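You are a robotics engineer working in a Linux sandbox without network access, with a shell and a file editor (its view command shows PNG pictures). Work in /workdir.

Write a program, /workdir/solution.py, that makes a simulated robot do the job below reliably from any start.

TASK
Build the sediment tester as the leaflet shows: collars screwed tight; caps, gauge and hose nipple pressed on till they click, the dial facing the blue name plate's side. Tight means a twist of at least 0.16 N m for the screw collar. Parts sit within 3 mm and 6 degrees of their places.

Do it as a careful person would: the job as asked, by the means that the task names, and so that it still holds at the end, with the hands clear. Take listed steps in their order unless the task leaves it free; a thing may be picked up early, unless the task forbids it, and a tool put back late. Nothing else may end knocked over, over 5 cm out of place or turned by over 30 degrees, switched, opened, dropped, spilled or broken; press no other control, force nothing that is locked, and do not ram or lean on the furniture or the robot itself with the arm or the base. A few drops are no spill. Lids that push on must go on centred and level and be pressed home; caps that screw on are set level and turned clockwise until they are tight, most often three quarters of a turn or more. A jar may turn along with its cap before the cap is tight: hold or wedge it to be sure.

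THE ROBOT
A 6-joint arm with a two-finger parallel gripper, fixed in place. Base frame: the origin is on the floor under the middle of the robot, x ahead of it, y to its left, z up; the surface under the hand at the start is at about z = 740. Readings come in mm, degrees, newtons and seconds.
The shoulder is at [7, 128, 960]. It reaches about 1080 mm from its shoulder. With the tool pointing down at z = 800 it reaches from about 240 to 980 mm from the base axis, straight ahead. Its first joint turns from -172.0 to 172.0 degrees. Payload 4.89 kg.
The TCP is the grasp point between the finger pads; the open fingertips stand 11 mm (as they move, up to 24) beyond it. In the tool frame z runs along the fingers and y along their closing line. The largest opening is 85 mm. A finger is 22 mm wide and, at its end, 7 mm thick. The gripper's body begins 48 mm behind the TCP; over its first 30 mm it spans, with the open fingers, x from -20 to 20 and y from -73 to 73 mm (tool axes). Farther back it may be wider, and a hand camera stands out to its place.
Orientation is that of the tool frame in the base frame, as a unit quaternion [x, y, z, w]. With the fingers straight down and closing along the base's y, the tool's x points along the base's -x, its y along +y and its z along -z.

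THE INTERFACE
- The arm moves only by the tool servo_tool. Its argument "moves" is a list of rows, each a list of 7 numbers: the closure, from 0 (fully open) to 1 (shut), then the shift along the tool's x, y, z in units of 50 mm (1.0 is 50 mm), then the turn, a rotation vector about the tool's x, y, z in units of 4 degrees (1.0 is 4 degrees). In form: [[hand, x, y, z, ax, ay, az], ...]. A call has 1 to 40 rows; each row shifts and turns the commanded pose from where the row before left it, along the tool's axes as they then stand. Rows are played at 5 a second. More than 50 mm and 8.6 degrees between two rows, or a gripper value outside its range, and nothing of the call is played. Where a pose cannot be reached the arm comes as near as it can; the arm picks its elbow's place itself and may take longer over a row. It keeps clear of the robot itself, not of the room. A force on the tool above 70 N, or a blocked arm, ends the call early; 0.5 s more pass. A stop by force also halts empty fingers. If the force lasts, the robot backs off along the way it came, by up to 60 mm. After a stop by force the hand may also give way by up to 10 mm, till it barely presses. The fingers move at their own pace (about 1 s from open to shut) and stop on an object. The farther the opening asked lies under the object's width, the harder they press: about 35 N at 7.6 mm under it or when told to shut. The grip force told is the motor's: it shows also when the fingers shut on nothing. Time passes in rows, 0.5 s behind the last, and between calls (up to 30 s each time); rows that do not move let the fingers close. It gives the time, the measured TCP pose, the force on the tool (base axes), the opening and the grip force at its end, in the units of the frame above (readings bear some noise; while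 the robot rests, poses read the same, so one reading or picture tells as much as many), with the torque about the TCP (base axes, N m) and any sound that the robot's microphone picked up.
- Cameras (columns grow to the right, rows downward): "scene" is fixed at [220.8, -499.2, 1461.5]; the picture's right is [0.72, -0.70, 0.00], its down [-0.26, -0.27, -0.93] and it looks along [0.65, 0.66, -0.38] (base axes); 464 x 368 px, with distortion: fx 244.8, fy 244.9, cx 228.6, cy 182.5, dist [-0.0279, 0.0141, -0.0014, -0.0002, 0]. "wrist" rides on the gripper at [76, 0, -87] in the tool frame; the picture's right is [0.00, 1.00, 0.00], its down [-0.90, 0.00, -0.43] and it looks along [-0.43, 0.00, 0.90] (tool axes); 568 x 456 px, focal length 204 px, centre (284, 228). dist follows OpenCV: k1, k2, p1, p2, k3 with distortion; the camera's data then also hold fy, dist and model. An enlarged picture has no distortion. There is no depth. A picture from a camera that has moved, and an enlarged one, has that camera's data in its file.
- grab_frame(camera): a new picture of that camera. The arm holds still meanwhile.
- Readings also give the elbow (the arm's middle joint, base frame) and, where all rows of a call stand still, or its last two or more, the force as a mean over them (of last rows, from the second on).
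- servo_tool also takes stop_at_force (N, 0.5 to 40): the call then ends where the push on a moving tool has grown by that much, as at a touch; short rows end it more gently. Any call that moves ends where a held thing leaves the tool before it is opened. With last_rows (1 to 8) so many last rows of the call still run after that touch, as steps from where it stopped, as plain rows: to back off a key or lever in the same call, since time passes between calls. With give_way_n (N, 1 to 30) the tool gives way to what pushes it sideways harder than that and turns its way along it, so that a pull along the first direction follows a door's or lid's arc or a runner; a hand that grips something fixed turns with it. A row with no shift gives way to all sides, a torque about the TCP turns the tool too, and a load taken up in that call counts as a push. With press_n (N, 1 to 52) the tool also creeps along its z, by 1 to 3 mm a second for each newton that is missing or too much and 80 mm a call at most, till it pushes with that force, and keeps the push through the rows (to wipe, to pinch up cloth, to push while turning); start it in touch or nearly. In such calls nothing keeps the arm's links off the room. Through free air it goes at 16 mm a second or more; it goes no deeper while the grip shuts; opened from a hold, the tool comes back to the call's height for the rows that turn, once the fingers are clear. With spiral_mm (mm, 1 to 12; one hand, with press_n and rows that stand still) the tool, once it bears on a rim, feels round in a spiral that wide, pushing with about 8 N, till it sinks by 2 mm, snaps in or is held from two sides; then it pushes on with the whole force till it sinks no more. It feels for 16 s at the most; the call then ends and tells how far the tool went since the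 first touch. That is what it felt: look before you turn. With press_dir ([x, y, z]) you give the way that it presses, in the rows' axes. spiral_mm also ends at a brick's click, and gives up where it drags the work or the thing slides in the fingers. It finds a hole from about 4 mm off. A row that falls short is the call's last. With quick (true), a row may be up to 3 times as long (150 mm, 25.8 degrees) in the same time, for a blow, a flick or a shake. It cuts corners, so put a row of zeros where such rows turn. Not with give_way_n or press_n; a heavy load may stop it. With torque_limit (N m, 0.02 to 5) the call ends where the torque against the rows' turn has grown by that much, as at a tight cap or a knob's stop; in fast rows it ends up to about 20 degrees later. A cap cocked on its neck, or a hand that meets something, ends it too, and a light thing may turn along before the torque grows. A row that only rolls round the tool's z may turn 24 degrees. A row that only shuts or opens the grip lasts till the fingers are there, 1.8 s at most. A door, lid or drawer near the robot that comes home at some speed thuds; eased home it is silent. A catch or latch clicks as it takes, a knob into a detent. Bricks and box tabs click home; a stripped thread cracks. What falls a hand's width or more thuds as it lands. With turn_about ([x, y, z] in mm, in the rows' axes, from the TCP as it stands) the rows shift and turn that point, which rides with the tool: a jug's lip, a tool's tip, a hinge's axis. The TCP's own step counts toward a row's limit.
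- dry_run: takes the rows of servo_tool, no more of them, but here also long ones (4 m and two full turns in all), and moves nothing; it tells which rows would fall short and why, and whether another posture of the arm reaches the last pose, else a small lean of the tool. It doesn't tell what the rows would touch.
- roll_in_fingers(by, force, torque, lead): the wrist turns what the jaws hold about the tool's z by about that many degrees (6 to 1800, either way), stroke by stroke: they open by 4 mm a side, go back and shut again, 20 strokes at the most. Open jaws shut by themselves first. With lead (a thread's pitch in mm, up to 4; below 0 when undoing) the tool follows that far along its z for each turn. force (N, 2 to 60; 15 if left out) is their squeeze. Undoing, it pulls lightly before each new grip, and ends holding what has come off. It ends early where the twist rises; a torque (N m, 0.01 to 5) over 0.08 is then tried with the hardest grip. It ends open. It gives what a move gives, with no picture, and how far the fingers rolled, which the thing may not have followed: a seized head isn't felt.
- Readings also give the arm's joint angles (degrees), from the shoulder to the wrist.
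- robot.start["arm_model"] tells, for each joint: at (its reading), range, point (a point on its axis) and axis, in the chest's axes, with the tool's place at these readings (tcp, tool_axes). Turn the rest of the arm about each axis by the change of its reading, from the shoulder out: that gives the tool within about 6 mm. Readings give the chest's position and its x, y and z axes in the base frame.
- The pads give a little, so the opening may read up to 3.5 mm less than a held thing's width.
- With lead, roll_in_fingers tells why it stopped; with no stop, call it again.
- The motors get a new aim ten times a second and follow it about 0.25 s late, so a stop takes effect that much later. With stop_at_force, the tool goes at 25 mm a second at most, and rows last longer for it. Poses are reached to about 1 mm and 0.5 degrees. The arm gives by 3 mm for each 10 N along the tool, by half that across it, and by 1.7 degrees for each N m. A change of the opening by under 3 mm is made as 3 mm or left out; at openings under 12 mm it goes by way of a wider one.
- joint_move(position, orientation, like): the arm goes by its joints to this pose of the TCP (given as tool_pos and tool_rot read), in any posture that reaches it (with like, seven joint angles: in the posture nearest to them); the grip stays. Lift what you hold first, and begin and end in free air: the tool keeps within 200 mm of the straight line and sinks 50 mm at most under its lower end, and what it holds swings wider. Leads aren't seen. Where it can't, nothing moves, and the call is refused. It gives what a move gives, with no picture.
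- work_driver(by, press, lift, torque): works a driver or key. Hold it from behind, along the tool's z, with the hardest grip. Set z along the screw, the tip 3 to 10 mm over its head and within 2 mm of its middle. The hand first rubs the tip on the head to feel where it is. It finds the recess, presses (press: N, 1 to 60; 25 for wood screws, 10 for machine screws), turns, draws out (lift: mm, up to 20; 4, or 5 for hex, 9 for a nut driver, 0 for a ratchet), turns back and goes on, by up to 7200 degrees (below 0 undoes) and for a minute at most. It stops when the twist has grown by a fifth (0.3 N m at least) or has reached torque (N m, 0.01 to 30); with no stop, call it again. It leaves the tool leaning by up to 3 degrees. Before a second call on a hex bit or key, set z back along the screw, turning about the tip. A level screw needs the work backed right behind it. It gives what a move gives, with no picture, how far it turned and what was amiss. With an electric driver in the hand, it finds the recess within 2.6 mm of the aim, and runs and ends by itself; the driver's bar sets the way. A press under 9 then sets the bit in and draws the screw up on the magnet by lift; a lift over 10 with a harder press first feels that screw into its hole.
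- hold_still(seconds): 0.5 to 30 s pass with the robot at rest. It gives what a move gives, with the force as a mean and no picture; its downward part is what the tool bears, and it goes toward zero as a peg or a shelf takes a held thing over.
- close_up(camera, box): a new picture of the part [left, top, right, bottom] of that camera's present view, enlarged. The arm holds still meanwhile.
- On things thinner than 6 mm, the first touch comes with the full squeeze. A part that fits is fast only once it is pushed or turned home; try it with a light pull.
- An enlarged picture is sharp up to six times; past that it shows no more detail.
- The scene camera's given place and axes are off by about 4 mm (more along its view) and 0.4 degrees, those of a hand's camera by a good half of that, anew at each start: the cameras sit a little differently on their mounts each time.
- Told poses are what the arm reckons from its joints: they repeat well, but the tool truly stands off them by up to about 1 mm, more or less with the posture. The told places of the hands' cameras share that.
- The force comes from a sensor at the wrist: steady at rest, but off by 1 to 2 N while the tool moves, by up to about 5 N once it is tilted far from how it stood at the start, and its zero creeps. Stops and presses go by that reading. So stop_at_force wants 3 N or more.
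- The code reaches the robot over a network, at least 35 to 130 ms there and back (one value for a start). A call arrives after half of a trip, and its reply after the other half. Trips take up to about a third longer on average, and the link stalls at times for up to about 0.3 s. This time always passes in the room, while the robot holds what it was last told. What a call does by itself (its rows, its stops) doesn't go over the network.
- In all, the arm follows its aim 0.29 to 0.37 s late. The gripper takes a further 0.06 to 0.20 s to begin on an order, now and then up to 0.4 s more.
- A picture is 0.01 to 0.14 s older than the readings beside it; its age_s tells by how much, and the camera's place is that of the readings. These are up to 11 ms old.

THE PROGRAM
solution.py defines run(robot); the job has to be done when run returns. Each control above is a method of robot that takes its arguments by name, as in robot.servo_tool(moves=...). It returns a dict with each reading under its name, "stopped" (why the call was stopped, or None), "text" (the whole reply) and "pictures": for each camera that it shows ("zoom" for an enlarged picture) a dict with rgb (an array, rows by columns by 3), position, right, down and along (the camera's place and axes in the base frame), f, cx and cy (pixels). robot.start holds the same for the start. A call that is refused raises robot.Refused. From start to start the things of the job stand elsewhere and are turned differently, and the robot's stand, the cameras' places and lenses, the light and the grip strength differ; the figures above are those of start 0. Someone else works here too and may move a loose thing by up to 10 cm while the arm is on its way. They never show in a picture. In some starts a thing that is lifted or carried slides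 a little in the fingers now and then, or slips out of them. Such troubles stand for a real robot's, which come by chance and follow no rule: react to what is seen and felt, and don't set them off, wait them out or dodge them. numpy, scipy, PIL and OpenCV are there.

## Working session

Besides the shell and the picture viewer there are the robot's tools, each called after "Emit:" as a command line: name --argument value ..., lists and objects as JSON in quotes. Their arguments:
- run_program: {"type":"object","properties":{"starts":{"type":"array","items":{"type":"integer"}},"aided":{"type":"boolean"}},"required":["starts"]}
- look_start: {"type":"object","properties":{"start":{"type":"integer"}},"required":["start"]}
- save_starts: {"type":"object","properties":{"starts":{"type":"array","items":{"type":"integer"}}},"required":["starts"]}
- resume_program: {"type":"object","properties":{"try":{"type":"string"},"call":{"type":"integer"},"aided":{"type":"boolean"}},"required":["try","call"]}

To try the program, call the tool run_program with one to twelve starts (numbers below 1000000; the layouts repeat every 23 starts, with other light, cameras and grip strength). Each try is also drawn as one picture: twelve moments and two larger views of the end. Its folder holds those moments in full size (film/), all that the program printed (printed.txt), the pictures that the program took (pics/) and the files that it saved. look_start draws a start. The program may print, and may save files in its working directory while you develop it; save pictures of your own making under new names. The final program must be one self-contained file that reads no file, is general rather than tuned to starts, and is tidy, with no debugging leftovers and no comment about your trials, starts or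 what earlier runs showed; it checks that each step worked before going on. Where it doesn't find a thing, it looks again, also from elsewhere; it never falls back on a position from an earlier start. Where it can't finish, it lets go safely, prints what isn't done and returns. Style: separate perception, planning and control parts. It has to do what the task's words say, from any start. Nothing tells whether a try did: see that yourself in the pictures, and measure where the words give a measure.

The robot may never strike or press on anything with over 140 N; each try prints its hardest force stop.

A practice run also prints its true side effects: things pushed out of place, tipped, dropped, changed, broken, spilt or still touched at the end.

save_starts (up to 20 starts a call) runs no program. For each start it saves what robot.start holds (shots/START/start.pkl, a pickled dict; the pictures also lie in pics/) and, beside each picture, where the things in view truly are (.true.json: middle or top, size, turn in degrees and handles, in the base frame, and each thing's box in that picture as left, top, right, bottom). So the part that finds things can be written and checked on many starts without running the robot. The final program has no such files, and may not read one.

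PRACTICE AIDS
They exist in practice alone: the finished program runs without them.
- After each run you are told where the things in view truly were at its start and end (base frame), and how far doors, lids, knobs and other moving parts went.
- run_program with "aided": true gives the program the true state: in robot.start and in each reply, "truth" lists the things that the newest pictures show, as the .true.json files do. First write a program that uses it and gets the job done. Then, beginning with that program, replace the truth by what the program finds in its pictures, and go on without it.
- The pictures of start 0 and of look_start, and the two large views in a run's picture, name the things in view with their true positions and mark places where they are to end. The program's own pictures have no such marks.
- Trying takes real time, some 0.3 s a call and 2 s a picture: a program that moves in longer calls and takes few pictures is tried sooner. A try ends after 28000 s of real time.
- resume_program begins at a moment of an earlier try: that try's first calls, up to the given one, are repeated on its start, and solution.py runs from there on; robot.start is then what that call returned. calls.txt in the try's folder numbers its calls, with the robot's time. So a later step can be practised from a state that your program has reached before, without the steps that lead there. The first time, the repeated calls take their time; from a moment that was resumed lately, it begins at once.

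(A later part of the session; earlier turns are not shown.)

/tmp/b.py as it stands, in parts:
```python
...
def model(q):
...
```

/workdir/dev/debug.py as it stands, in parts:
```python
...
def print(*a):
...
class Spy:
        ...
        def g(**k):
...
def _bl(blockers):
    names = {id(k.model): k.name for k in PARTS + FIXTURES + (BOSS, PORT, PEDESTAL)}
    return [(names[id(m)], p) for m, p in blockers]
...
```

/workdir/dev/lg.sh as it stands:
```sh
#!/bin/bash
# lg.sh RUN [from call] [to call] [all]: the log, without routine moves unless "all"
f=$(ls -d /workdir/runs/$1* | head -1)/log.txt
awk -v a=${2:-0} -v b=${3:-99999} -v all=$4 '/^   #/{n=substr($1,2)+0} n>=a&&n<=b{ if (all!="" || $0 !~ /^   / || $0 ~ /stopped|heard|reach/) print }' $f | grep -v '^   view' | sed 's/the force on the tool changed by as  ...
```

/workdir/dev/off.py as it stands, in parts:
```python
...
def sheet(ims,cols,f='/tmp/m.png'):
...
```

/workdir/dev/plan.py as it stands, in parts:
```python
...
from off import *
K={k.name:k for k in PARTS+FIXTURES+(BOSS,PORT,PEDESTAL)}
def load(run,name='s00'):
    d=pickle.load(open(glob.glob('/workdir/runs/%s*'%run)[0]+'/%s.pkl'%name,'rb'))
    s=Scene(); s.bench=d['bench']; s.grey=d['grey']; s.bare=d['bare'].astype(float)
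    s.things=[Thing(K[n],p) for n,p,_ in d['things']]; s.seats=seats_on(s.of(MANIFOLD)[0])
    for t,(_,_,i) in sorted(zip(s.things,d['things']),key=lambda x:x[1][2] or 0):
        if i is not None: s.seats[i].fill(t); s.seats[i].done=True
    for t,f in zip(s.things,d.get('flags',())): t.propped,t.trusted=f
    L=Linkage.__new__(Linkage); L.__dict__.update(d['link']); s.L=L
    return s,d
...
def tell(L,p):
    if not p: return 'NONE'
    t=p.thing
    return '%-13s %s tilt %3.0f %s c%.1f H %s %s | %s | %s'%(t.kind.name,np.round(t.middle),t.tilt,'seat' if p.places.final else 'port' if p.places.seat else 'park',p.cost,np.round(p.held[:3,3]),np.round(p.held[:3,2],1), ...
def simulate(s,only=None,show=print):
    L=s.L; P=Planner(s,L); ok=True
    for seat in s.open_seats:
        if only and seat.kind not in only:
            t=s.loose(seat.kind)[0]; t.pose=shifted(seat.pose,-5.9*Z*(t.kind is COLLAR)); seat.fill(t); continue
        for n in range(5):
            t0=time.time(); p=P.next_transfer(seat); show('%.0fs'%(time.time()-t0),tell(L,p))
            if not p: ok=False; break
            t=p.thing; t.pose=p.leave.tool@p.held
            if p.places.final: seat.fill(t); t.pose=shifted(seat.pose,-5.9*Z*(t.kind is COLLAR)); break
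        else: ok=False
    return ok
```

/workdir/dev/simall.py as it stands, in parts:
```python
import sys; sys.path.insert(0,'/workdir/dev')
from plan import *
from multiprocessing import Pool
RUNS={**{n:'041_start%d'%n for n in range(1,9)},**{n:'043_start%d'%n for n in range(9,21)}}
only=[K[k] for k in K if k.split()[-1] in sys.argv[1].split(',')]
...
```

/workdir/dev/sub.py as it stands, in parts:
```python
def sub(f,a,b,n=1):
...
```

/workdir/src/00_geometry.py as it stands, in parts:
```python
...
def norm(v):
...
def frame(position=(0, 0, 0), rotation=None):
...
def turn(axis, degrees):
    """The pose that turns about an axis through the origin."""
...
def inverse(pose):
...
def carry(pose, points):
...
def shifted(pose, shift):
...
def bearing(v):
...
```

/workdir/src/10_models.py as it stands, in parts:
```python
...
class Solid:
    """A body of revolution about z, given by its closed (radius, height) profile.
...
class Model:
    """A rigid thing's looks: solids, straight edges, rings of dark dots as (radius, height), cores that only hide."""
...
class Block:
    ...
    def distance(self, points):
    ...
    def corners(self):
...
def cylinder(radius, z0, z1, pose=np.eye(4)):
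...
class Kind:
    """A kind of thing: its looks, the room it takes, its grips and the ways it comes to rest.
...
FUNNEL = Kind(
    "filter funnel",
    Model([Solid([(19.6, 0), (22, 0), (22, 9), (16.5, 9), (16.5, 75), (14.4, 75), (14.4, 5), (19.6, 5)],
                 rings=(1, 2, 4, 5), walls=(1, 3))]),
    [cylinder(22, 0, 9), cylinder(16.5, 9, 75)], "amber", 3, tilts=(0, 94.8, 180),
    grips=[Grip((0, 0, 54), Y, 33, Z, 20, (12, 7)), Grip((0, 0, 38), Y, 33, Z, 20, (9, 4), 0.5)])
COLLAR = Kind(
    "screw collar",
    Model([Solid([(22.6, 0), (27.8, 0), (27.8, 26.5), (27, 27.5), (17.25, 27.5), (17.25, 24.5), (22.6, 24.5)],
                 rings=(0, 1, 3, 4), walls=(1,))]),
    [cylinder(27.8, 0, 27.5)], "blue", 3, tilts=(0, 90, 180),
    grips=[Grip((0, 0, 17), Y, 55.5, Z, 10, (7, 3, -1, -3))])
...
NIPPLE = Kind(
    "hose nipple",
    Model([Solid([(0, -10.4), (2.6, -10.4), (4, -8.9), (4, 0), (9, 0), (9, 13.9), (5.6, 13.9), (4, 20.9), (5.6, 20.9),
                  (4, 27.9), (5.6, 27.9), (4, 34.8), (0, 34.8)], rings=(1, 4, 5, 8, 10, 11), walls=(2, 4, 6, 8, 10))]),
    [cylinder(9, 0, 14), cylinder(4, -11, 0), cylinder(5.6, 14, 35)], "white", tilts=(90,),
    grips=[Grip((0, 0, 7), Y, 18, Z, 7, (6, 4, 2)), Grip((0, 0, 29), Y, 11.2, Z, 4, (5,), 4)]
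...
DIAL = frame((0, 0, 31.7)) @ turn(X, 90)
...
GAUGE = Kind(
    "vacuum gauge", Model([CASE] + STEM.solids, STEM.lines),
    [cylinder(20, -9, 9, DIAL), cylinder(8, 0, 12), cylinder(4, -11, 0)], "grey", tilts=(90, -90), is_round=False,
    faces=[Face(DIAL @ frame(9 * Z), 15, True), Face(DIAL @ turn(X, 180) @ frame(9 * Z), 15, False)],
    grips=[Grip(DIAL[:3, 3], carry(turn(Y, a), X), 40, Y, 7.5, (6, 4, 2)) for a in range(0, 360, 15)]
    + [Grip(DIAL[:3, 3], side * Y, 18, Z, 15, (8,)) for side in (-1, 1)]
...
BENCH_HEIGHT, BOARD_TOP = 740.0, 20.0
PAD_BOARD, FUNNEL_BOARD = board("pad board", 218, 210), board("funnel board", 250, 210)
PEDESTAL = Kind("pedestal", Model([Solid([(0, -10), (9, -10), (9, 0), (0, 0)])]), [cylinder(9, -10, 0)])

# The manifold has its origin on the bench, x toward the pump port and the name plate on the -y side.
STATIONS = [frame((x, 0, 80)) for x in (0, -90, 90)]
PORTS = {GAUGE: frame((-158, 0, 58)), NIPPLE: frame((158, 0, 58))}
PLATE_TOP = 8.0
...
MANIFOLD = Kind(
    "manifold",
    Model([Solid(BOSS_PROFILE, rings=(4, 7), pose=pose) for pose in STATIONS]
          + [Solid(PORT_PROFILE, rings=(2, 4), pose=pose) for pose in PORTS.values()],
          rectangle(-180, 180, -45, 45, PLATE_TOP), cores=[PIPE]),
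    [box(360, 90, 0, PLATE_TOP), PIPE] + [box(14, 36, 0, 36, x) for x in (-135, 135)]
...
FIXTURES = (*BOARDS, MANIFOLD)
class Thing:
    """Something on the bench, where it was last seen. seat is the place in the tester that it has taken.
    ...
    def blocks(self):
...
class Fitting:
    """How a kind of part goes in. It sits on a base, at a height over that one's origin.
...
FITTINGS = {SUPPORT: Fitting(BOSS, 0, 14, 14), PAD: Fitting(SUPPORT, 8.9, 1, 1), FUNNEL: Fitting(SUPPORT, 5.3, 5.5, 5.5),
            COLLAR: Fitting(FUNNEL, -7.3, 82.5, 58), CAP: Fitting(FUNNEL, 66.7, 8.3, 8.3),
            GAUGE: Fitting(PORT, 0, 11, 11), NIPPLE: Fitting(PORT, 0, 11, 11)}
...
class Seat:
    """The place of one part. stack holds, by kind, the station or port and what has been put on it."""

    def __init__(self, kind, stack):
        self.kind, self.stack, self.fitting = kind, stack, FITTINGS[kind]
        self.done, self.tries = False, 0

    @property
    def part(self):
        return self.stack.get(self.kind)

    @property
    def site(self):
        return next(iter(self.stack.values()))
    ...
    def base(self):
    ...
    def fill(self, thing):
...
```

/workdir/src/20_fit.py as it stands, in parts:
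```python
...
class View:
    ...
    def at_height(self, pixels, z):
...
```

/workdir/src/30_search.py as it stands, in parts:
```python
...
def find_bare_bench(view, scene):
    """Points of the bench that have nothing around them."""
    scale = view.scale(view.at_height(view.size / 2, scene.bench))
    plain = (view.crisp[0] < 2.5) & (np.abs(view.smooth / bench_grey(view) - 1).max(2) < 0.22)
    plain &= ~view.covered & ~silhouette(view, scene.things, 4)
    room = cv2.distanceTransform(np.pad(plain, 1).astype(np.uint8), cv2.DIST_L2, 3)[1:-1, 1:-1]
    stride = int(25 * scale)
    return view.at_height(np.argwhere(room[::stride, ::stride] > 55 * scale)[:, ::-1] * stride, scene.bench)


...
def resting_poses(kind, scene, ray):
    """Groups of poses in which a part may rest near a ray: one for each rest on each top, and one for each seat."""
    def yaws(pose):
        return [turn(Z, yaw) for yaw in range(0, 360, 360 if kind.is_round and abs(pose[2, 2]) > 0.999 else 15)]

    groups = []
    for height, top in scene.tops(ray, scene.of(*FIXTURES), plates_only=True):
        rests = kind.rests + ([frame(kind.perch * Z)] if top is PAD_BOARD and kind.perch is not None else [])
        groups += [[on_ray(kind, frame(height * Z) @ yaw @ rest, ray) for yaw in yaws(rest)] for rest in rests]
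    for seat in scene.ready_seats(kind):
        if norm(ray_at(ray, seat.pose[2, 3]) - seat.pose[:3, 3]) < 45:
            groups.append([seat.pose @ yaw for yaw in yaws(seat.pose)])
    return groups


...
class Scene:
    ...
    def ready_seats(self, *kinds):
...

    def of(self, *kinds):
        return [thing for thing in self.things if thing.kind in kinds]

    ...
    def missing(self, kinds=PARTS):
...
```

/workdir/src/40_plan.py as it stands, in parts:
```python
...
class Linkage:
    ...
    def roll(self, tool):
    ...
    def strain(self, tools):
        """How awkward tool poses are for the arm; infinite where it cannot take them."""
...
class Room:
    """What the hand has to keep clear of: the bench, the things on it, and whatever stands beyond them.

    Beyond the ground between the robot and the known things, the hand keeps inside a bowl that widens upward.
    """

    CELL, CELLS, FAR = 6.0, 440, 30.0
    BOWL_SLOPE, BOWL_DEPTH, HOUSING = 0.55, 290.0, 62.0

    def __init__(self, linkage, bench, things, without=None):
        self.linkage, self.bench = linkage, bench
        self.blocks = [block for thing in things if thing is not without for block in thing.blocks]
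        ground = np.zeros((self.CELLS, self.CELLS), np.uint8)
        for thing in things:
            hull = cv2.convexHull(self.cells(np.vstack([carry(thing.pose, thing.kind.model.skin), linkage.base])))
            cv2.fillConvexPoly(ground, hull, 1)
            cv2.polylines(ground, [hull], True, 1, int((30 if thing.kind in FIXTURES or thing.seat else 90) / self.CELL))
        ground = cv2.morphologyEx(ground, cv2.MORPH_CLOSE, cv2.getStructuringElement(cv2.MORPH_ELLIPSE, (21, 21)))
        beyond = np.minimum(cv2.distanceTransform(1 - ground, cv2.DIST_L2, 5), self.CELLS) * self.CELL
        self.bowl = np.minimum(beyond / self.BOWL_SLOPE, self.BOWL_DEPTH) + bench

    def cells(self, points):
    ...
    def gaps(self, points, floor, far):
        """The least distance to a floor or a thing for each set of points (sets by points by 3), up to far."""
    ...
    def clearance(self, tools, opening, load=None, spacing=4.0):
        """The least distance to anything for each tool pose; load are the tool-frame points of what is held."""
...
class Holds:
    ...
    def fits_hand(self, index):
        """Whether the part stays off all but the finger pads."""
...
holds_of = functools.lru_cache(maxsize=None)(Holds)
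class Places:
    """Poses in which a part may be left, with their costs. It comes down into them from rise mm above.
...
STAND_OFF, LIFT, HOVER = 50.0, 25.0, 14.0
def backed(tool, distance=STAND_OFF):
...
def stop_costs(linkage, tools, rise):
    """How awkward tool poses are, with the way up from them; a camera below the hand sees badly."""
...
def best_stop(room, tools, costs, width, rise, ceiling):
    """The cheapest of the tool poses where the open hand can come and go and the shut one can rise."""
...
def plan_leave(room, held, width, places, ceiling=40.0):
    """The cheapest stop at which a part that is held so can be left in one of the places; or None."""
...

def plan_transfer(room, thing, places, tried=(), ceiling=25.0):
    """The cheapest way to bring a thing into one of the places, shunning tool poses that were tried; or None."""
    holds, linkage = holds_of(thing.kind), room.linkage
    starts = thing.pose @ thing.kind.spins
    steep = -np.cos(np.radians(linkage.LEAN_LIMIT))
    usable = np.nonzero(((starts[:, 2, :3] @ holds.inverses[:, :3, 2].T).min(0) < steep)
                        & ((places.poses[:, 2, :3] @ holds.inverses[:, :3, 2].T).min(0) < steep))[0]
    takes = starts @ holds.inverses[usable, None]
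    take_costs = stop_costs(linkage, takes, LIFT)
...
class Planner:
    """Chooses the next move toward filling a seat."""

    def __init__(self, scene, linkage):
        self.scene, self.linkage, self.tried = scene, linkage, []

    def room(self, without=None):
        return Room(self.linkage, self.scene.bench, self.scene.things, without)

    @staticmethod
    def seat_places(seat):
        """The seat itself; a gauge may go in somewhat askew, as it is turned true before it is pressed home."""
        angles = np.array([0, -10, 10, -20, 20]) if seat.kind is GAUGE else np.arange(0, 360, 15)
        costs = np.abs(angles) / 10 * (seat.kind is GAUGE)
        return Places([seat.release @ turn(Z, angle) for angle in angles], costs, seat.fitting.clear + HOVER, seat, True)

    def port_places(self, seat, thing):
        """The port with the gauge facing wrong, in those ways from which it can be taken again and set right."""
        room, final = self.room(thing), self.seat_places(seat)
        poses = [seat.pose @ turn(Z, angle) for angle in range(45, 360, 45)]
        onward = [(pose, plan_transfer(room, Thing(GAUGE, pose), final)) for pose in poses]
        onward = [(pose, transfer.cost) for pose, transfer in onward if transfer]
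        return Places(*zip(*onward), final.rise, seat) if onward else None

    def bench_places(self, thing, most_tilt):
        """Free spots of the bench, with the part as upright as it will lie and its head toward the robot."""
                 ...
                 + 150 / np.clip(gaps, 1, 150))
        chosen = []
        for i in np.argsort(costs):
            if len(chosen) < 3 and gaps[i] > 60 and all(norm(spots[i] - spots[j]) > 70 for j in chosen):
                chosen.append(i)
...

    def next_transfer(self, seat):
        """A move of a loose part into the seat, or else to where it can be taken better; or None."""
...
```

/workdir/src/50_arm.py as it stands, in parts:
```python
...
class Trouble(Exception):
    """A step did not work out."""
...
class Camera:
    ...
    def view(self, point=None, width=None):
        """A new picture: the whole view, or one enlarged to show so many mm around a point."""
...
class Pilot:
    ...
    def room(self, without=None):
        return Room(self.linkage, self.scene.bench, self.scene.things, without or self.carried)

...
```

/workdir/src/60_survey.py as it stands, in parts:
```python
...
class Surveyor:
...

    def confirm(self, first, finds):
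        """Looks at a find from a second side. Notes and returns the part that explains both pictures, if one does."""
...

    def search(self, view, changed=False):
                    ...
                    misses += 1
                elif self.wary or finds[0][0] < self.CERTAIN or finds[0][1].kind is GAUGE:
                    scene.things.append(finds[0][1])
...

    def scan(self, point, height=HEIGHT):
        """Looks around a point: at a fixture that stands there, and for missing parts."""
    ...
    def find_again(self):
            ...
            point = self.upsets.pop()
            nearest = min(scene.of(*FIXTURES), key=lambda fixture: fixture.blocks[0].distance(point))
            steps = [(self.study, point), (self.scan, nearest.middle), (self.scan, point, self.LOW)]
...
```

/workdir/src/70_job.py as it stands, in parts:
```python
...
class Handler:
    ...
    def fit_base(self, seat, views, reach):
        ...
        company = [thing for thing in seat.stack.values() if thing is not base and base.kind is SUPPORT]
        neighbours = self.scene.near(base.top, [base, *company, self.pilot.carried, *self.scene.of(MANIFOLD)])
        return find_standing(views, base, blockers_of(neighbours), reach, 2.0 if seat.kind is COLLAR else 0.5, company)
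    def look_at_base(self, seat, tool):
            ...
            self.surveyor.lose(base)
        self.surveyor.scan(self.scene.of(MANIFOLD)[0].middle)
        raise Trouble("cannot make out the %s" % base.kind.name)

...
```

```bash
cd /workdir && cat dev/sub.py && cat > /tmp/ed.py <<'E'
import sys; sys.path.insert(0,'/workdir/dev')
from sub import sub
M,P,S,J='src/10_models.py','src/40_plan.py','src/30_search.py','src/70_job.py'
sub(M,'''PEDESTAL = Kind("pedestal", Model([Solid([(0, -10), (9, -10), (9, 0), (0, 0)])]), [cylinder(9, -10, 0)])
''','''PEDESTAL = Kind("pedestal", Model([Solid([(0, -10), (9, -10), (9, 0), (0, 0)])]), [cylinder(9, -10, 0)])
# The funnel board has two empty holes on the side that faces the robot; they take the gauge's and the nipple's stems.
HOLE = Kind("hole", Model([Solid([(0, -15), (9, -15), (9, 0), (4.6, 0), (4.6, -12), (0, -12)], rings=(3,))]), [])
HOLES = [frame((x, -72.3, BOARD_TOP)) for x in (-50, 40)]
''')
sub(M,'''    """The place of one part. stack holds, by kind, the station or port and what has been put on it."""

    def __init__(self, kind, stack):
        self.kind, self.stack, self.fitting = kind, stack, FITTINGS[kind]
''','''    """A place for one part. stack holds, by kind, the station, port or hole and what has been put on it."""

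    def __init__(self, kind, stack):
        self.kind, self.stack, self.fitting = kind, stack, Fitting(HOLE, 0, 11, 11) if HOLE in stack else FITTINGS[kind]
''')
sub(S,'''    for seat in scene.ready_seats(kind):
        if norm(ray_at''','''    for seat in scene.ready_seats(kind) + scene.holders(kind):
        if norm(ray_at''')
sub(S,'''    def of(self, *kinds):''','''    def holders(self, kind):
        """The funnel board's holes, as seats in which a part of this kind can be stood up on its way."""
        pose = self.of(FUNNEL_BOARD)[0].pose
        pose = pose @ turn(Z, 180 * (pose[:2, 1] @ pose[:2, 3] < 0))
        return [Seat(kind, {HOLE: Thing(HOLE, pose @ hole)}) for hole in HOLES if kind in PORTS]

    def fixture_at(self, point):
        return min(self.of(*FIXTURES), key=lambda fixture: fixture.blocks[0].distance(point))

    def of(self, *kinds):''')
sub('src/60_survey.py','''min(scene.of(*FIXTURES), key=lambda fixture: fixture.blocks[0].distance(point))''','''scene.fixture_at(point)''')
a=open(P).read(); i=a.index('    def port_places'); j=a.index('    def bench_places')
a=a[:i]+'''    @staticmethod
    def holder_places(holder):
        angles = np.arange(0, 360, 15)
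        return Places([holder.pose @ turn(Z, angle) for angle in angles], 0 * angles, holder.fitting.clear + HOVER, holder)

'''+a[j:]
i=a.index('    def next_transfer')
a=a[:i]+'''    def options(self, seat, thing):
        """The places that a part may be brought to, best first, each with the most that the move may cost."""
        yield self.seat_places(seat), self.EASY + seat.tries
        for holder in self.scene.holders(seat.kind)[::(-1) ** seat.tries]:
            yield thing.tilt > 30 and self.holder_places(holder), self.HARD
        yield self.seat_places(seat), self.HARD
        yield self.bench_places(thing, thing.tilt - 30), self.HARD
        yield self.bench_places(thing, thing.tilt + 30), self.HARD

    def next_transfer(self, seat):
        """A move of a loose part into the seat, or else to where it can be taken better; or None."""
        loose = sorted(self.scene.loose(seat.kind), key=lambda thing: norm(thing.middle - seat.pose[:3, 3]))
        for stage in zip(*(self.options(seat, thing) for thing in loose)):
            for thing, (places, ceiling) in zip(loose, stage):
                transfer = places and plan_transfer(self.room(thing), thing, places, self.tried, ceiling)
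                if transfer:
                    return transfer
        return None
'''
open(P,'w').write(a)
sub(P,'''    """Chooses the next move toward filling a seat."""

''','''    """Chooses the next move toward filling a seat."""

    EASY, HARD = 13.0, 26.0

''')
sub(P,'''def plan_transfer(room, thing, places, tried=(), ceiling=25.0):''','''def plan_transfer(room, thing, places, tried, ceiling):''')
sub(P,'''        chosen = []
        for i in np.argsort(costs):
            if len(chosen) < 3 and gaps[i] > 60 and all(''','''        chosen = []
        for i in np.argsort(costs):
            if len(chosen) < 3 and gaps[i] > 60 and norm(spots[i] - thing.middle) > 30 and all(''')
sub(J,'''self.pilot.carried, *self.scene.of(MANIFOLD)])''','''self.pilot.carried, *self.scene.of(*FIXTURES)])''')
sub(J,'''        self.surveyor.scan(self.scene.of(MANIFOLD)[0].middle)
        raise Trouble("cannot make''','''        self.surveyor.scan(self.scene.fixture_at(base.top).middle)
        raise Trouble("cannot make''')
E
python3 /tmp/ed.py; sed -i "s/'port' if p.places.seat/'hole' if p.places.seat/" dev/plan.py dev/debug.py; sed -i 's/(BOSS,PORT,PEDESTAL)/(BOSS,PORT,PEDESTAL,HOLE)/; ' dev/plan.py; sed -i 's/(BOSS, PORT, PEDESTAL)/(BOSS, PORT, PEDESTAL, HOLE)/' dev/debug.py; grep -n "PEDESTAL" dev/idv.py
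sed -i 's/t0=time.time(); p=P.next_transfer(seat)/seat.tries+=1; t0=time.time(); p=P.next_transfer(seat)/' dev/plan.py
OMP_NUM_THREADS=1 python3 dev/simall.py gauge,nipple 2>&1 | sed 's/vacuum //; s/hose //; s/  */ /g; s/\[ /[/g; s/\[[-0-9. ]*\] tilt/t/; s/lean/l/g; s/roll/r/g; s/open/o/g'
```

```text
def sub(f,a,b,n=1):
    f='/workdir/'+f if f[0]!='/' else f
    s=open(f).read(); assert s.count(a)>=1,(f,a); open(f,'w').write(s.replace(a,b) if n==0 else s.replace(a,b,n))
4:K={k.name:k for k in PARTS+FIXTURES+(BOSS,PORT,PEDESTAL)}
start 1 OK manifold [728. 234.] yaw -135
 9s gauge t 87 park c8.6 H [-22. 16. 16.] [0.9 -0.5 0.1] | l 11 r 93 o 45 c 2.6 | l 7 r 21 o 54 c 4.1
 1s gauge t 90 hole c12.2 H [14. 8. 44.] [-0.6 -0.3 -0.8] | l 52 r 158 o 54 c 5.3 | l 40 r -14 o 54 c 5.1
 0s gauge t 0 seat c4.6 H [4. -0. 47.] [-0.1 0. -1. ] | l 8 r 84 o 32 c 1.4 | l 8 r -31 o 32 c 2.8
 4s nipple t 90 park c12.1 H [-29. -0. 19.] [1. -0. 0.] | l 0 r 22 o 16 c 3.0 | l 0 r -8 o 25 c 4.1
 2s nipple t 90 hole c17.2 H [-16. -0. 39.] [0.7 0. -0.7] | l 45 r -8 o 25 c 8.2 | l 45 r 45 o 25 c 3.3
 1s nipple t 0 seat c4.3 H [-1. -0. 29.] [0.1 0. -1. ] | l 7 r 6 o 32 c 1.3 | l 8 r 86 o 32 c 1.7
start 2 OK manifold [560. 347.] yaw 57
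 1s gauge t 90 seat c12.9 H [19. -8. 39.] [-0.8 0.3 -0.6] | l 37 r 47 o 54 c 3.1 | l 54 r 58 o 54 c 7.8
 5s nipple t 90 park c6.1 H [-7. -0. 22.] [1. -0. 0.] | l 0 r 73 o 32 c 0.9 | l 0 r -44 o 32 c 4.4
 1s nipple t 90 seat c14.5 H [-1. -0. 27.] [-0.6 0. -0.8] | l 52 r 131 o 32 c 5.2 | l 38 r 70 o 32 c 7.3
start 3 OK manifold [732. 298.] yaw -109
 1s gauge t 88 hole c12.8 H [19. -8. 39.] [-0.8 0.3 -0.6] | l 35 r -153 o 54 c 3.3 | l 54 r 4 o 54 c 7.4
 0s gauge t 0 seat c3.7 H [4. -0. 47.] [-0.1 0. -1. ] | l 7 r -100 o 32 c 1.4 | l 7 r 133 o 32 c 1.9
 3s nipple t 91 park c5.6 H [-7. 0. 22.] [1. 0. -0.] | l 1 r -94 o 32 c 1.0 | l 0 r -3 o 32 c 3.8
 2s nipple t 90 hole c17.3 H [-16. -0. 39.] [0.7 0. -0.7] | l 45 r -3 o 25 c 8.2 | l 45 r 50 o 25 c 3.3
 1s nipple t 0 seat c4.2 H [-1. -0. 29.] [0.1 0. -1. ] | l 7 r -3 o 32 c 1.3 | l 8 r 62 o 32 c 1.7
start 4 OK manifold [685. 212.] yaw 0
 7s gauge t 93 park c10.1 H [-27. 22. 23.] [0.7 -0.7 -0.1] | l 9 r 6 o 45 c 3.6 | l 7 r 29 o 54 c 4.6
 0s gauge t 90 seat c13.8 H [14. -0. 45.] [-0.6 0. -0.8] | l 52 r 163 o 54 c 5.3 | l 38 r 111 o 49 c 6.6
 3s nipple t 92 park c5.9 H [7. -0. 22.] [-1. -0. 0.] | l 2 r -6 o 32 c 0.9 | l 0 r 160 o 32 c 4.3
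 1s nipple t 90 seat c14.8 H [-1. -0. 27.] [-0.6 0. -0.8] | l 52 r 161 o 32 c 5.3 | l 37 r -98 o 32 c 7.4
start 5 FAIL manifold [699. 362.] yaw -130
 1s gauge t 89 hole c13.7 H [17. 8. 42.] [-0.7 -0.3 -0.7] | l 44 r -152 o 45 c 5.5 | l 47 r 2 o 54 c 6.2
 0s gauge t 0 seat c4.6 H [4. -0. 47.] [-0.1 0. -1. ] | l 7 r 102 o 32 c 1.4 | l 8 r -27 o 32 c 2.8
 0s NONE
start 6 OK manifold [657. 372.] yaw 31
 0s gauge t 90 seat c13.2 H [14. 8. 44.] [-0.6 -0.3 -0.8] | l 52 r 116 o 54 c 5.7 | l 40 r -132 o 54 c 5.6
 2s nipple t 89 park c12.1 H [-5. 12. 15.] [-0. -1. -0.] | l 1 r -33 o 60 c 1.6 | l 0 r 76 o 60 c 4.4
 1s nipple t 90 hole c17.3 H [-16. -0. 39.] [0.7 0. -0.7] | l 45 r -16 o 25 c 8.2 | l 45 r 57 o 25 c 3.3
 1s nipple t 0 seat c4.5 H [-1. -0. 29.] [0.1 0. -1. ] | l 7 r 2 o 32 c 1.3 | l 7 r 49 o 32 c 1.9
start 7 OK manifold [711. 361.] yaw -36
 4s gauge t 89 park c9.8 H [27. -22. 26.] [-0.7 0.7 -0.2] | l 15 r 114 o 45 c 2.9 | l 15 r -135 o 54 c 5.0
 1s gauge t 90 hole c12.3 H [14. 8. 44.] [-0.6 -0.3 -0.8] | l 52 r 162 o 54 c 5.3 | l 40 r 8 o 54 c 5.0
 0s gauge t 0 seat c3.1 H [4. -0. 47.] [-0.1 0. -1. ] | l 8 r -80 o 32 c 1.4 | l 7 r 68 o 32 c 1.3
 1s nipple t 89 seat c13.7 H [-1. -0. 28.] [-0.5 0. -0.9] | l 59 r 148 o 32 c 6.5 | l 30 r -65 o 32 c 5.2
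start 8 FAIL manifold [688. 339.] yaw 103
 0s NONE
 1s nipple t 89 seat c13.7 H [-1. -0. 28.] [-0.5 0. -0.9] | l 59 r 162 o 32 c 6.5 | l 30 r 34 o 32 c 5.1
start 9 OK manifold [712. 319.] yaw 31
 1s gauge t 91 seat c13.2 H [14. -8. 44.] [-0.6 0.3 -0.8] | l 53 r -150 o 54 c 5.9 | l 40 r 85 o 54 c 5.4
 3s nipple t 90 park c6.8 H [-2. 0. 20.] [1. 0. -0.] | l 0 r 90 o 32 c 1.4 | l 0 r -16 o 32 c 4.0
 1s nipple t 90 hole c17.3 H [-16. -0. 39.] [0.7 0. -0.7] | l 45 r -18 o 25 c 8.2 | l 45 r 52 o 25 c 3.3
 1s nipple t 0 seat c5.6 H [-1. -0. 29.] [0.1 0. -1. ] | l 7 r -1 o 32 c 1.3 | l 7 r -71 o 32 c 3.1
start 10 OK manifold [669. 381.] yaw 139
 5s gauge t 91 park c9.3 H [-22. 16. 16.] [0.9 -0.5 0.1] | l 7 r 90 o 45 c 2.3 | l 7 r 6 o 54 c 5.0
 0s gauge t 90 seat c13.1 H [17. -0. 42.] [-0.7 0. -0.7] | l 45 r 155 o 54 c 4.3 | l 45 r -39 o 49 c 6.9
 4s nipple t 90 hole c17.4 H [16. -0. 39.] [-0.7 0. -0.7] | l 45 r -79 o 25 c 5.6 | l 45 r 1 o 25 c 6.1
 1s nipple t 0 seat c4.2 H [-1. -0. 29.] [0.1 0. -1. ] | l 7 r 1 o 32 c 1.3 | l 7 r -58 o 32 c 1.7
start 11 OK manifold [662. 225.] yaw 14
 0s gauge t 91 seat c13.2 H [17. -8. 42.] [-0.7 0.3 -0.7] | l 46 r 126 o 54 c 4.5 | l 47 r 112 o 54 c 6.7
 1s nipple t 90 hole c17.2 H [-16. -0. 39.] [0.7 0. -0.7] | l 45 r 4 o 25 c 8.0 | l 45 r -101 o 25 c 3.4
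 1s nipple t 0 seat c4.3 H [-1. -0. 29.] [0.1 0. -1. ] | l 7 r 68 o 32 c 1.3 | l 7 r 39 o 32 c 1.6
start 12 OK manifold [736. 437.] yaw -69
 1s gauge t 91 hole c12.3 H [17. 8. 42.] [-0.7 -0.3 -0.7] | l 46 r -14 o 54 c 4.1 | l 47 r 1 o 54 c 6.2
 0s gauge t 0 seat c3.2 H [4. -0. 47.] [-0.1 0. -1. ] | l 7 r -83 o 32 c 1.4 | l 7 r 106 o 32 c 1.5
 4s nipple t 90 park c5.7 H [-7. -0. 22.] [1. -0. 0.] | l 0 r 105 o 32 c 1.1 | l 0 r -2 o 32 c 3.8
 1s nipple t 90 hole c17.3 H [-16. -0. 39.] [0.7 0. -0.7] | l 45 r -2 o 25 c 8.2 | l 45 r 52 o 25 c 3.3
 1s nipple t 0 seat c4.2 H [-1. -0. 29.] [0.1 0. -1. ] | l 7 r -2 o 32 c 1.3 | l 8 r 34 o 32 c 1.6
start 13 OK manifold [657. 376.] yaw -50
 1s gauge t 90 hole c14.6 H [27. -8. 35.] [-0.8 0.3 -0.5] | l 30 r 90 o 54 c 4.6 | l 61 r -8 o 54 c 8.8
 0s gauge t 0 seat c3.3 H [4. -0. 47.] [-0.1 0. -1. ] | l 8 r -117 o 32 c 1.5 | l 7 r 87 o 32 c 1.4
 4s nipple t 90 seat c14.8 H [-1. -0. 27.] [-0.6 0. -0.8] | l 53 r 165 o 32 c 5.5 | l 37 r -32 o 32 c 7.2
start 14 OK manifold [556. 352.] yaw 150
 1s gauge t 91 seat c13.4 H [17. -8. 42.] [-0.7 0.3 -0.7] | l 46 r -92 o 54 c 4.9 | l 47 r -54 o 54 c 6.5
 6s nipple t 91 park c7.1 H [-7. 0. 21.] [1. -0. 0.1] | l 7 r -65 o 32 c 1.1 | l 8 r -64 o 32 c 5.1
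 3s nipple t 90 park c5.8 H [-7. 0. 22.] [1. 0. -0.] | l 0 r -67 o 32 c 0.9 | l 0 r -9 o 32 c 4.2
 2s nipple t 90 hole c17.3 H [-16. -0. 39.] [0.7 0. -0.7] | l 45 r -10 o 25 c 8.2 | l 45 r -48 o 25 c 3.3
 1s nipple t 0 seat c4.2 H [-1. -0. 29.] [0.1 0. -1. ] | l 7 r 5 o 32 c 1.3 | l 7 r -65 o 32 c 1.7
start 15 OK manifold [736. 234.] yaw 82
 1s gauge t 91 hole c16.3 H [22. -8. 35.] [-0.8 0.3 -0.5] | l 31 r 60 o 45 c 4.5 | l 61 r -3 o 54 c 9.8
 0s gauge t 0 seat c5.1 H [4. -0. 47.] [-0.1 0. -1. ] | l 7 r 72 o 32 c 1.7 | l 8 r 96 o 32 c 3.0
 4s nipple t 90 park c6.2 H [-7. 0. 22.] [1. 0. -0.] | l 0 r -141 o 27 c 1.6 | l 0 r -7 o 32 c 3.8
 1s nipple t 90 hole c17.3 H [-16. -0. 39.] [0.7 0. -0.7] | l 45 r -7 o 25 c 8.2 | l 45 r -75 o 25 c 3.3
 1s nipple t 0 seat c4.2 H [-1. -0. 29.] [0.1 0. -1. ] | l 8 r -2 o 32 c 1.3 | l 7 r -16 o 32 c 1.6
start 16 OK manifold [668. 291.] yaw -97
 1s gauge t 88 hole c13.2 H [22. -0. 36.] [-0.9 0. -0.5] | l 28 r -120 o 54 c 2.5 | l 60 r 3 o 54 c 8.7
 0s gauge t 0 seat c3.3 H [4. -0. 47.] [-0.1 0. -1. ] | l 7 r -87 o 32 c 1.4 | l 7 r 125 o 32 c 1.5
 3s nipple t 90 park c5.8 H [-7. -0. 22.] [1. -0. 0.] | l 0 r 159 o 32 c 1.3 | l 0 r -8 o 32 c 3.8
 1s nipple t 90 hole c17.2 H [-16. -0. 39.] [0.7 0. -0.7] | l 45 r -8 o 25 c 8.2 | l 45 r 34 o 25 c 3.3
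 1s nipple t 0 seat c4.2 H [-1. -0. 29.] [0.1 0. -1. ] | l 7 r -6 o 32 c 1.3 | l 8 r 49 o 32 c 1.6
start 17 OK manifold [715. 297.] yaw -62
 0s gauge t 91 hole c13.5 H [22. -8. 35.] [-0.8 0.3 -0.5] | l 30 r 20 o 54 c 2.8 | l 61 r 0 o 54 c 8.8
 0s gauge t 0 seat c3.3 H [4. -0. 47.] [-0.1 0. -1. ] | l 7 r -107 o 32 c 1.5 | l 7 r 91 o 32 c 1.4
 5s nipple t 90 seat c15.2 H [-1. -0. 27.] [-0.6 0. -0.8] | l 52 r -53 o 23 c 5.9 | l 37 r -27 o 32 c 7.2
start 18 OK manifold [699. 331.] yaw -52
 1s gauge t 91 hole c12.6 H [17. -0. 42.] [-0.7 0. -0.7] | l 46 r -17 o 54 c 4.6 | l 45 r -3 o 54 c 6.1
 0s gauge t 0 seat c3.2 H [4. -0. 47.] [-0.1 0. -1. ] | l 8 r -96 o 32 c 1.4 | l 7 r 84 o 32 c 1.4
 3s nipple t 91 park c13.4 H [-5. 12. 15.] [0. -1. -0.] | l 1 r -38 o 54 c 2.9 | l 0 r 76 o 60 c 4.4
 2s nipple t 90 seat c14.6 H [-1. -0. 27.] [-0.6 0. -0.8] | l 52 r 166 o 32 c 5.4 | l 37 r -34 o 32 c 7.2
start 19 FAIL manifold [631. 313.] yaw -90
 7s NONE
 6s nipple t 90 park c5.6 H [-7. -0. 22.] [1. -0. 0.] | l 0 r 63 o 32 c 0.9 | l 0 r -7 o 32 c 4.0
 2s nipple t 90 hole c17.2 H [-16. -0. 39.] [0.7 0. -0.7] | l 45 r -8 o 25 c 8.2 | l 45 r 23 o 25 c 3.2
 1s nipple t 0 seat c4.2 H [-1. -0. 29.] [0.1 0. -1. ] | l 8 r -5 o 32 c 1.3 | l 8 r 44 o 32 c 1.6
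start 20 OK manifold [608. 302.] yaw 104
 1s gauge t 91 hole c14.0 H [20. -0. 39.] [-0.8 0. -0.6] | l 38 r 52 o 49 c 4.7 | l 53 r -4 o 54 c 7.3
 0s gauge t 0 seat c3.3 H [4. -0. 47.] [-0.1 0. -1. ] | l 7 r -97 o 32 c 1.4 | l 7 r -105 o 32 c 1.4
 3s nipple t 90 park c6.0 H [-7. -0. 22.] [1. -0. 0.] | l 0 r -144 o 32 c 1.2 | l 0 r -5 o 32 c 4.0
 1s nipple t 90 hole c17.2 H [-16. -0. 39.] [0.7 0. -0.7] | l 45 r -5 o 25 c 8.2 | l 45 r 27 o 25 c 3.3
 2s nipple t 0 seat c4.2 H [-1. -0. 29.] [0.1 0. -1. ] | l 7 r 0 o 32 c 1.3 | l 8 r -27 o 32 c 1.6
```

```bash
cd /workdir && cat > /tmp/c.py <<'E'
import sys; sys.path.insert(0,'/workdir/dev')
from plan import *
for r in ('041_start5','041_start8'):
    s,d=load(r); print(r,[k.name for k in s.missing()])
s,d=load('043_start19'); g=s.of(GAUGE)[0]; b=s.of(FUNNEL_BOARD)[0]; print(len(s.bare))
loc=inverse(b.pose)@g.pose; print(b.pose[:3,3],bearing(b.pose[:3,0]),'gauge in board',carry(loc,DIAL[:3,3]),'axis',loc[:3,2], 'nipple', carry(inverse(b.pose),s.of(NIPPLE)[0].middle))
for k in (FUNNEL,COLLAR): print([carry(inverse(b.pose),t.middle).round() for t in s.of(k)])
E
python3 /tmp/c.py; W=170 dev/lg.sh 043_start19 | grep -E "gauge|nipple" | tail; W=170 dev/lg.sh 043_start17 | grep -E "support"; cat dev/idv.py
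```

```text
041_start5 ['hose nipple']
041_start8 ['vacuum gauge']
327
[842.94  56.82 740.22] 133.2495235409085 gauge in board [-30.06 126.48   8.29] axis [ 1.    0.01 -0.01] nipple [109.9  176.59   9.03]
[array([ -0., -72.,  57.]), array([-85., -72.,  58.]), array([ 85., -72.,  57.])]
[array([85., -0., 34.]), array([-85.,   0.,  34.]), array([-0.,  0., 34.])]
SEARCH v28 [340. 491.] ['upport', 'on pad', 'funnel', 'collar', 'st cap', ' gauge', 'nipple']
IDENT v37 [215. 483.] 0.10 vacuum gauge [229.7 490.4 769.2] tilt 89 dir 26 2s
IDENT v39 [445. 455.] 0.17 vacuum gauge [452.7 488. 768.7] tilt 87 dir 170 2s
IDENT v40 [442. 534.] 0.14 vacuum gauge [407.5 540.9 769.] tilt 88 dir 175 2s
SEARCH v42 [843. 58.] ['funnel', 'collar', ' gauge', 'nipple']
IDENT v48 [644. 12.] 0.64 hose nipple [639. 15.9 749.3] tilt 90 dir 105 1s
IDENT v49 [786. -63.] 0.47 vacuum gauge [779.4 -60. 749.2] tilt 91 dir 133 1s
CROSS v49 v50 1 0.49 vacuum gauge [779.3 -60. 748.7] tilt 91 dir 134
IDENT v50 [776. -63.] 0.48 vacuum gauge [779.1 -60. 749.] tilt 90 dir 133 1s
CROSS v50 v49 1 0.41 vacuum gauge [779.2 -60.1 748.8] tilt 91 dir 133
IDENT v20 [534. 461.] 0.99 pad support [537.5 462.6 758.3] tilt 0 dir 0 | 0.55 pad support [537.5 462.5 772.2] tilt 180 dir 110 2s
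IDENT v22 [708. 190.] 0.20 pad support [725.7 204. 758.5] tilt 94 dir -153 | 0.15 vacuum gauge [733.1 196.2 748.4] tilt 90 dir -59 4s
IDENT v23 [622. 355.] 0.23 pad support [640.1 365.7 766.3] tilt 94 dir -152 | 0.23 pad support [639.6 367.8 758.5] tilt 94 dir -152 4s
IDENT v31 [492. 511.] 0.99 pad support [489. 510.4 758.] tilt 0 dir -0 | 0.54 pad support [488.9 510.3 772.1] tilt 180 dir 28 2s
IDENT v35 [435. 616.] 0.79 pad support [449. 621. 757.4] tilt 0 dir -0 | 0.77 pad support [450.1 624. 751.8] tilt 0 dir -0 4s
SEAT 0 pad support try 1 call 72 12:30:24 cpu 60
"""idv.py RUN:ids ... : crops with the fitted models drawn"""
import sys; sys.path.insert(0,'/workdir/dev')
from off import *
K={k.name:k for k in PARTS+FIXTURES+(BOSS,PORT,PEDESTAL)}
def recs(run,i):
    out=[]
    try:
        with open(glob.glob('/workdir/runs/%s*'%run)[0]+'/v/%03d.rec'%i,'rb') as f:
            while True: out.append(pickle.load(f))
    except (EOFError,FileNotFoundError): return out
if __name__=='__main__':
    ims=[]; o=dict(x.split('=') for x in sys.argv[1:] if '=' in x); size=int(o.get('size',300))
    for a in [x for x in sys.argv[1:] if '=' not in x]:
        run,ids=a.split(':')
        for i in map(int,ids.split(',')):
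            v=rv(run,i); R={r['kind']:r for r in recs(run,i) if r['kind']}
            im=draw(v,[] if 'raw' in o else [(K[k].model,r['pose']) for k,r in R.items()],sc=size/456)
            w=im.shape[1]; im=im[:,(w-size)//2:(w+size)//2].copy() if 'wide' not in o else im
            cv2.putText(im,'%d '%i+' '.join('%s %.2f'%(k[-6:],r['merit']) for k,r in R.items()),(3,13),0,.45,(0,255,255)); ims.append(im)
    sheet(ims,int(o.get('cols',min(len(ims),4))))
```

```bash
cd /workdir && cat > /tmp/c.py <<'E'
import sys; sys.path.insert(0,'/workdir/dev')
from plan import *
s,d=load('043_start19'); g=s.of(GAUGE)[0]; L=s.L
simulate(s,[PEDESTAL]) if 0 else None
for seat in s.seats[:15]:
    t=s.loose(seat.kind)[0]; t.pose=shifted(seat.pose,-5.9*Z*(t.kind is COLLAR)); seat.fill(t)
P=Planner(s,L); room=P.room(g); H=holds_of(GAUGE)
T=g.pose@H.inverses; lean=np.degrees(np.arccos(-T[:,2,2]))
idx=np.nonzero(lean<40)[0]; res=[]
flatroom=P.room(g); flatroom.bowl=flatroom.bowl*0+s.bench
for i in idx:
    w=H.grips[i].width
    res.append((room.clearance([T[i]],w+5)[0],flatroom.clearance([T[i]],w+5)[0],w,lean[i],H.costs[i],H.fits_hand(i),i))
for r in sorted(res,key=lambda r:-r[1])[:12]: print(np.round(r,1))
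print(g.pose[:3,3],s.bench)
E
python3 /tmp/c.py
```

```text
[   6.2    6.2   40.     2.6    2.     0.  4543. ]
[   6.2    6.2   40.     2.6    2.     0.  4760. ]
[    6.2     6.2    40.      2.6     2.      0.  14696. ]
[    6.2     6.2    40.      2.6     2.      0.  15343. ]
[   6.1    6.1   40.     2.6    1.2    0.  5514. ]
[   6.1    6.1   40.     2.6    1.2    0.  5946. ]
[    6.1     6.1    40.      2.6     1.2     0.  15882. ]
[    6.1     6.1    40.      2.6     1.2     0.  16314. ]
[   6.     6.    40.     5.1    2.     0.  5506. ]
[   6.     6.    40.     5.1    2.     0.  5957. ]
[    6.      6.     40.      5.1     2.      0.  15893. ]
[    6.      6.     40.      5.1     2.      0.  16306. ]
[793.29 -74.67 748.94] 740.2820635956037
```

```bash
cd /workdir && cat >> /tmp/c.py <<'E'
print()
for r in sorted([r for r in res if r[5]],key=lambda r:-r[1])[:12]: print(np.round(r,1))
print()
for r in sorted([r for r in res if r[2]>60],key=lambda r:-r[1])[:6]: print(np.round(r,1), L.strain(T[r[6]]), L.roll(T[r[6]]))
pl=P.bench_places(g,g.tilt+30); print(pl and len(pl.poses))
print(tell(L,plan_transfer(room,g,pl,[],26)))
E
python3 /tmp/c.py | tail -24
```

```text
[    6.      6.     40.      5.1     2.      0.  16306. ]
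[793.29 -74.67 748.94] 740.2820635956037

[    3.2     3.2    62.6     2.6     7.1     1.  21997. ]
[    3.2     3.2    62.6     2.6     7.1     1.  22142. ]
[    3.      3.     62.6     2.6     6.3     1.  21996. ]
[    3.      3.     62.6     2.6     6.3     1.  22140. ]
[    2.9     2.9    62.6     5.1     7.1     1.  22001. ]
[    2.9     2.9    62.6     5.1     7.1     1.  22138. ]
[    2.8     2.8    62.6     2.6     7.1     1.  21998. ]
[    2.8     2.8    62.6     2.6     7.1     1.  22141. ]
[    2.5     2.5    62.6     5.1     6.3     1.  21999. ]
[    2.5     2.5    62.6     5.1     6.3     1.  22137. ]
[    2.5     2.5    62.6    10.      7.1     1.  21994. ]
[    2.5     2.5    62.6    10.      7.1     1.  22145. ]

[    3.2     3.2    62.6     2.6     7.1     1.  21997. ] 0.07096308129880764 -59.38392498819576
[    3.2     3.2    62.6     2.6     7.1     1.  22142. ] 0.26621866173123276 120.61607501180427
[    3.      3.     62.6     2.6     6.3     1.  21996. ] 0.07170646100591563 -59.73619375814374
[    3.      3.     62.6     2.6     6.3     1.  22140. ] 0.26471542938510106 120.26380624185629
[    2.9     2.9    62.6     5.1     7.1     1.  22001. ] 0.09206363048653127 -57.679718911259265
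[    2.9     2.9    62.6     5.1     7.1     1.  22138. ] 0.2981878721239065 122.32028108874073
108
NONE
```

```bash
cd /workdir && cat >> /tmp/c.py <<'E'
i=21996; w=62.6
print('XX',best_stop(room,T[[i]],stop_costs(L,T[[i]],LIFT),w,LIFT,26))
print(room.clearance([T[i]],w+4,spacing=12.), room.clearance([shifted(T[i],u*Z) for u in (0,8,16,25)],w),[room.clearance([backed(T[i],b) for b in (0,15,32,50)],w+p) for p in (14,9,5)])
print(plan_leave(room,H.poses[i],w,pl,40))
print(pl.poses[::36,:3,3], pl.costs.min())
tools=pl.poses@inverse(H.poses[i]); c=stop_costs(L,tools,25); o=np.argsort(c)[:5]; print(c[o],room.clearance(tools[o],w+4,spacing=12.),flatroom.clearance(tools[o],w+4,spacing=12.))
E
python3 /tmp/c.py | tail -8
```

```text
NONE
XX <Stop object at 0x7fc10660e210>
[2.65] [ 1.48  9.25  9.87 12.85] [array([ 5.96, 11.13, 22.45, 30.  ]), array([ 4.31, 10.71, 21.02, 30.  ]), array([ 2.98, 10.57, 19.91, 30.  ])]
None
[[ 662.2  -125.57  749.28]
 [ 668.09 -203.22  749.28]
 [ 730.54 -158.46  749.28]] 3.0039635607663153
[0. 0. 0. 0. 0.] [-172.16 -124.12 -263.97 -261.82 -124.3 ] [4.29 4.29 4.29 4.29 4.29]
```

```bash
cd /workdir && cat > /tmp/ed.py <<'E'
import sys; sys.path.insert(0,'/workdir/dev')
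from sub import sub
M,P,S,J,V,A='src/10_models.py','src/40_plan.py','src/30_search.py','src/70_job.py','src/60_survey.py','src/50_arm.py'
sub(P,'''    Beyond the ground between the robot and the known things, the hand keeps inside a bowl that widens upward.''','''    Beyond the ground between the robot and what has been seen, the hand keeps inside a bowl that widens upward.''')
sub(P,'''    def __init__(self, linkage, bench, things, without=None):
        self.linkage, self.bench = linkage, bench
        self.blocks = [block for thing in things if thing is not without for block in thing.blocks]
        ground = np.zeros((self.CELLS, self.CELLS), np.uint8)
        for thing in things:
            hull = cv2.convexHull(self.cells(np.vstack([carry(thing.pose, thing.kind.model.skin), linkage.base])))
            cv2.fillConvexPoly(ground, hull, 1)
            cv2.polylines(ground, [hull], True, 1, int((30 if thing.kind in FIXTURES or thing.seat else 90) / self.CELL))
''','''    def __init__(self, linkage, scene, without=None):
        self.linkage, self.bench = linkage, scene.bench
        self.blocks = [block for thing in scene.things if thing is not without for block in thing.blocks]
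        ground = np.zeros((self.CELLS, self.CELLS), np.uint8)
        patches = [(carry(thing.pose, thing.kind.model.skin), 15 if thing.kind in FIXTURES or thing.seat else 45)
                   for thing in scene.things]
        for points, margin in patches + [(point, 55) for point in scene.bare]:
            hull = cv2.convexHull(self.cells(np.vstack([points, linkage.base])))
            cv2.fillConvexPoly(ground, hull, 1)
            cv2.polylines(ground, [hull], True, 1, int(2 * margin / self.CELL))
''')
sub(P,'''self.BOWL_DEPTH) + bench''','''self.BOWL_DEPTH) + scene.bench''')
sub(P,'''Room(self.linkage, self.scene.bench, self.scene.things, without)''','''Room(self.linkage, self.scene, without)''')
sub(A,'''Room(self.linkage, self.scene.bench, self.scene.things, without or self.carried)''','''Room(self.linkage, self.scene, without or self.carried)''')
sub(S,'''    """Points of the bench that have nothing around them."""''','''    """New points of the bench, within easy reach, that have nothing around them."""''')
sub(S,'''    return view.at_height(np.argwhere(room[::stride, ::stride] > 55 * scale)[:, ::-1] * stride, scene.bench)''',
'''    points = view.at_height(np.argwhere(room[::stride, ::stride] > 55 * scale)[:, ::-1] * stride, scene.bench)
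    nearest = np.linalg.norm(points[:, None] - scene.bare, axis=2).min(1, initial=np.inf)
    return points[(np.linalg.norm(points[:, :2], axis=1) < 820) & (nearest > 18)]''')
sub(V,'''                elif self.wary or finds[0][0] < self.CERTAIN or finds[0][1].kind is GAUGE:''','''                elif self.wary or self.leaves_doubt(finds):''')
sub(V,'''    def confirm(self, first, finds):''','''    def leaves_doubt(self, finds):
        (merit, thing), *others = finds
        return merit < self.CERTAIN or thing.kind is GAUGE or any(other > 0.8 * merit for other, _ in others)

    def confirm(self, first, finds):''')
sub('dev/plan.py',"s.bare=d['bare'].astype(float)","s.bare=d['bare'].astype(float); s.bare=s.bare[np.linalg.norm(s.bare[:,:2],axis=1)<820]")
E
python3 /tmp/ed.py; cat > /tmp/c.py <<'E'
import sys; sys.path.insert(0,'/workdir/dev')
from plan import *
ims=[]
for n in range(9,21):
    s,d=load('043_start%d'%n); t0=time.time(); r=Room(s.L,s); dt=time.time()-t0
    im=np.full((330,330,3),255,np.uint8)
    f=lambda p:(int(165-(p[1]-250)/4),int(330-(p[0])/4))
    g=np.stack(np.meshgrid(np.arange(330),np.arange(330)),-1); pts=np.stack([(330-g[...,1])*4,(165-g[...,0])*4+250],-1).astype(float)
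    c=r.cells(pts); b=r.bowl[c[...,1],c[...,0]]-s.bench; im[:]=(255-b/290*100)[...,None]
    for p in s.bare: cv2.circle(im,f(p),1,(0,160,0),-1)
    for t in s.things:
        for bl in t.blocks: cv2.polylines(im,[cv2.convexHull(np.array([f(p) for p in bl.corners()]))],True,(0,0,200) if t.kind in (GAUGE,NIPPLE) else (0,0,0))
    cv2.line(im,f((1200,0)),f((0,1200)),(255,0,0))
    cv2.putText(im,'%d %.2fs'%(n,dt),(3,13),0,.45,(0,0,255)); ims.append(im)
sheet(ims,4)
E
python3 /tmp/c.py; OMP_NUM_THREADS=1 python3 dev/simall.py gauge,nipple 19 14 2>&1 | sed 's/vacuum //; s/hose //; s/  */ /g; s/\[ /[/g; s/lean/l/g; s/roll/r/g; s/open/o/g'
```

```text
start 19 OK manifold [631. 313.] yaw -90
 7s gauge [779. -60. 749.] tilt 91 park c13.4 H [0. 20. 12.] [-0. -1. -0.] | l 3 r 120 o 77 c 2.6 | l 0 r 74 o 77 c 4.4
 1s gauge [662. -146. 749.] tilt 90 hole c12.1 H [14. -0. 45.] [-0.6 0. -0.8] | l 52 r 164 o 54 c 5.3 | l 37 r -6 o 54 c 4.9
 0s gauge [756. 44. 780.] tilt 0 seat c3.3 H [4. -0. 47.] [-0.1 0. -1. ] | l 7 r -99 o 32 c 1.4 | l 7 r 122 o 32 c 1.5
 6s nipple [639. 16. 749.] tilt 90 park c5.4 H [-7. 0. 22.] [1. 0. -0.] | l 0 r 63 o 32 c 0.9 | l 0 r -13 o 32 c 3.8
 2s nipple [659. -107. 749.] tilt 90 seat c14.6 H [-1. -0. 27.] [-0.6 0. -0.8] | l 52 r 168 o 32 c 5.4 | l 37 r 2 o 32 c 7.2
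start 14 OK manifold [556. 352.] yaw 150
 2s gauge [632. 38. 748.] tilt 91 seat c13.4 H [17. -8. 42.] [-0.7 0.3 -0.7] | l 46 r -92 o 54 c 4.9 | l 47 r -54 o 54 c 6.5
 2s nipple [614. 89. 749.] tilt 91 seat c13.6 H [-1. -0. 28.] [-0.5 0. -0.9] | l 61 r 81 o 32 c 6.4 | l 30 r 7 o 32 c 5.1
```

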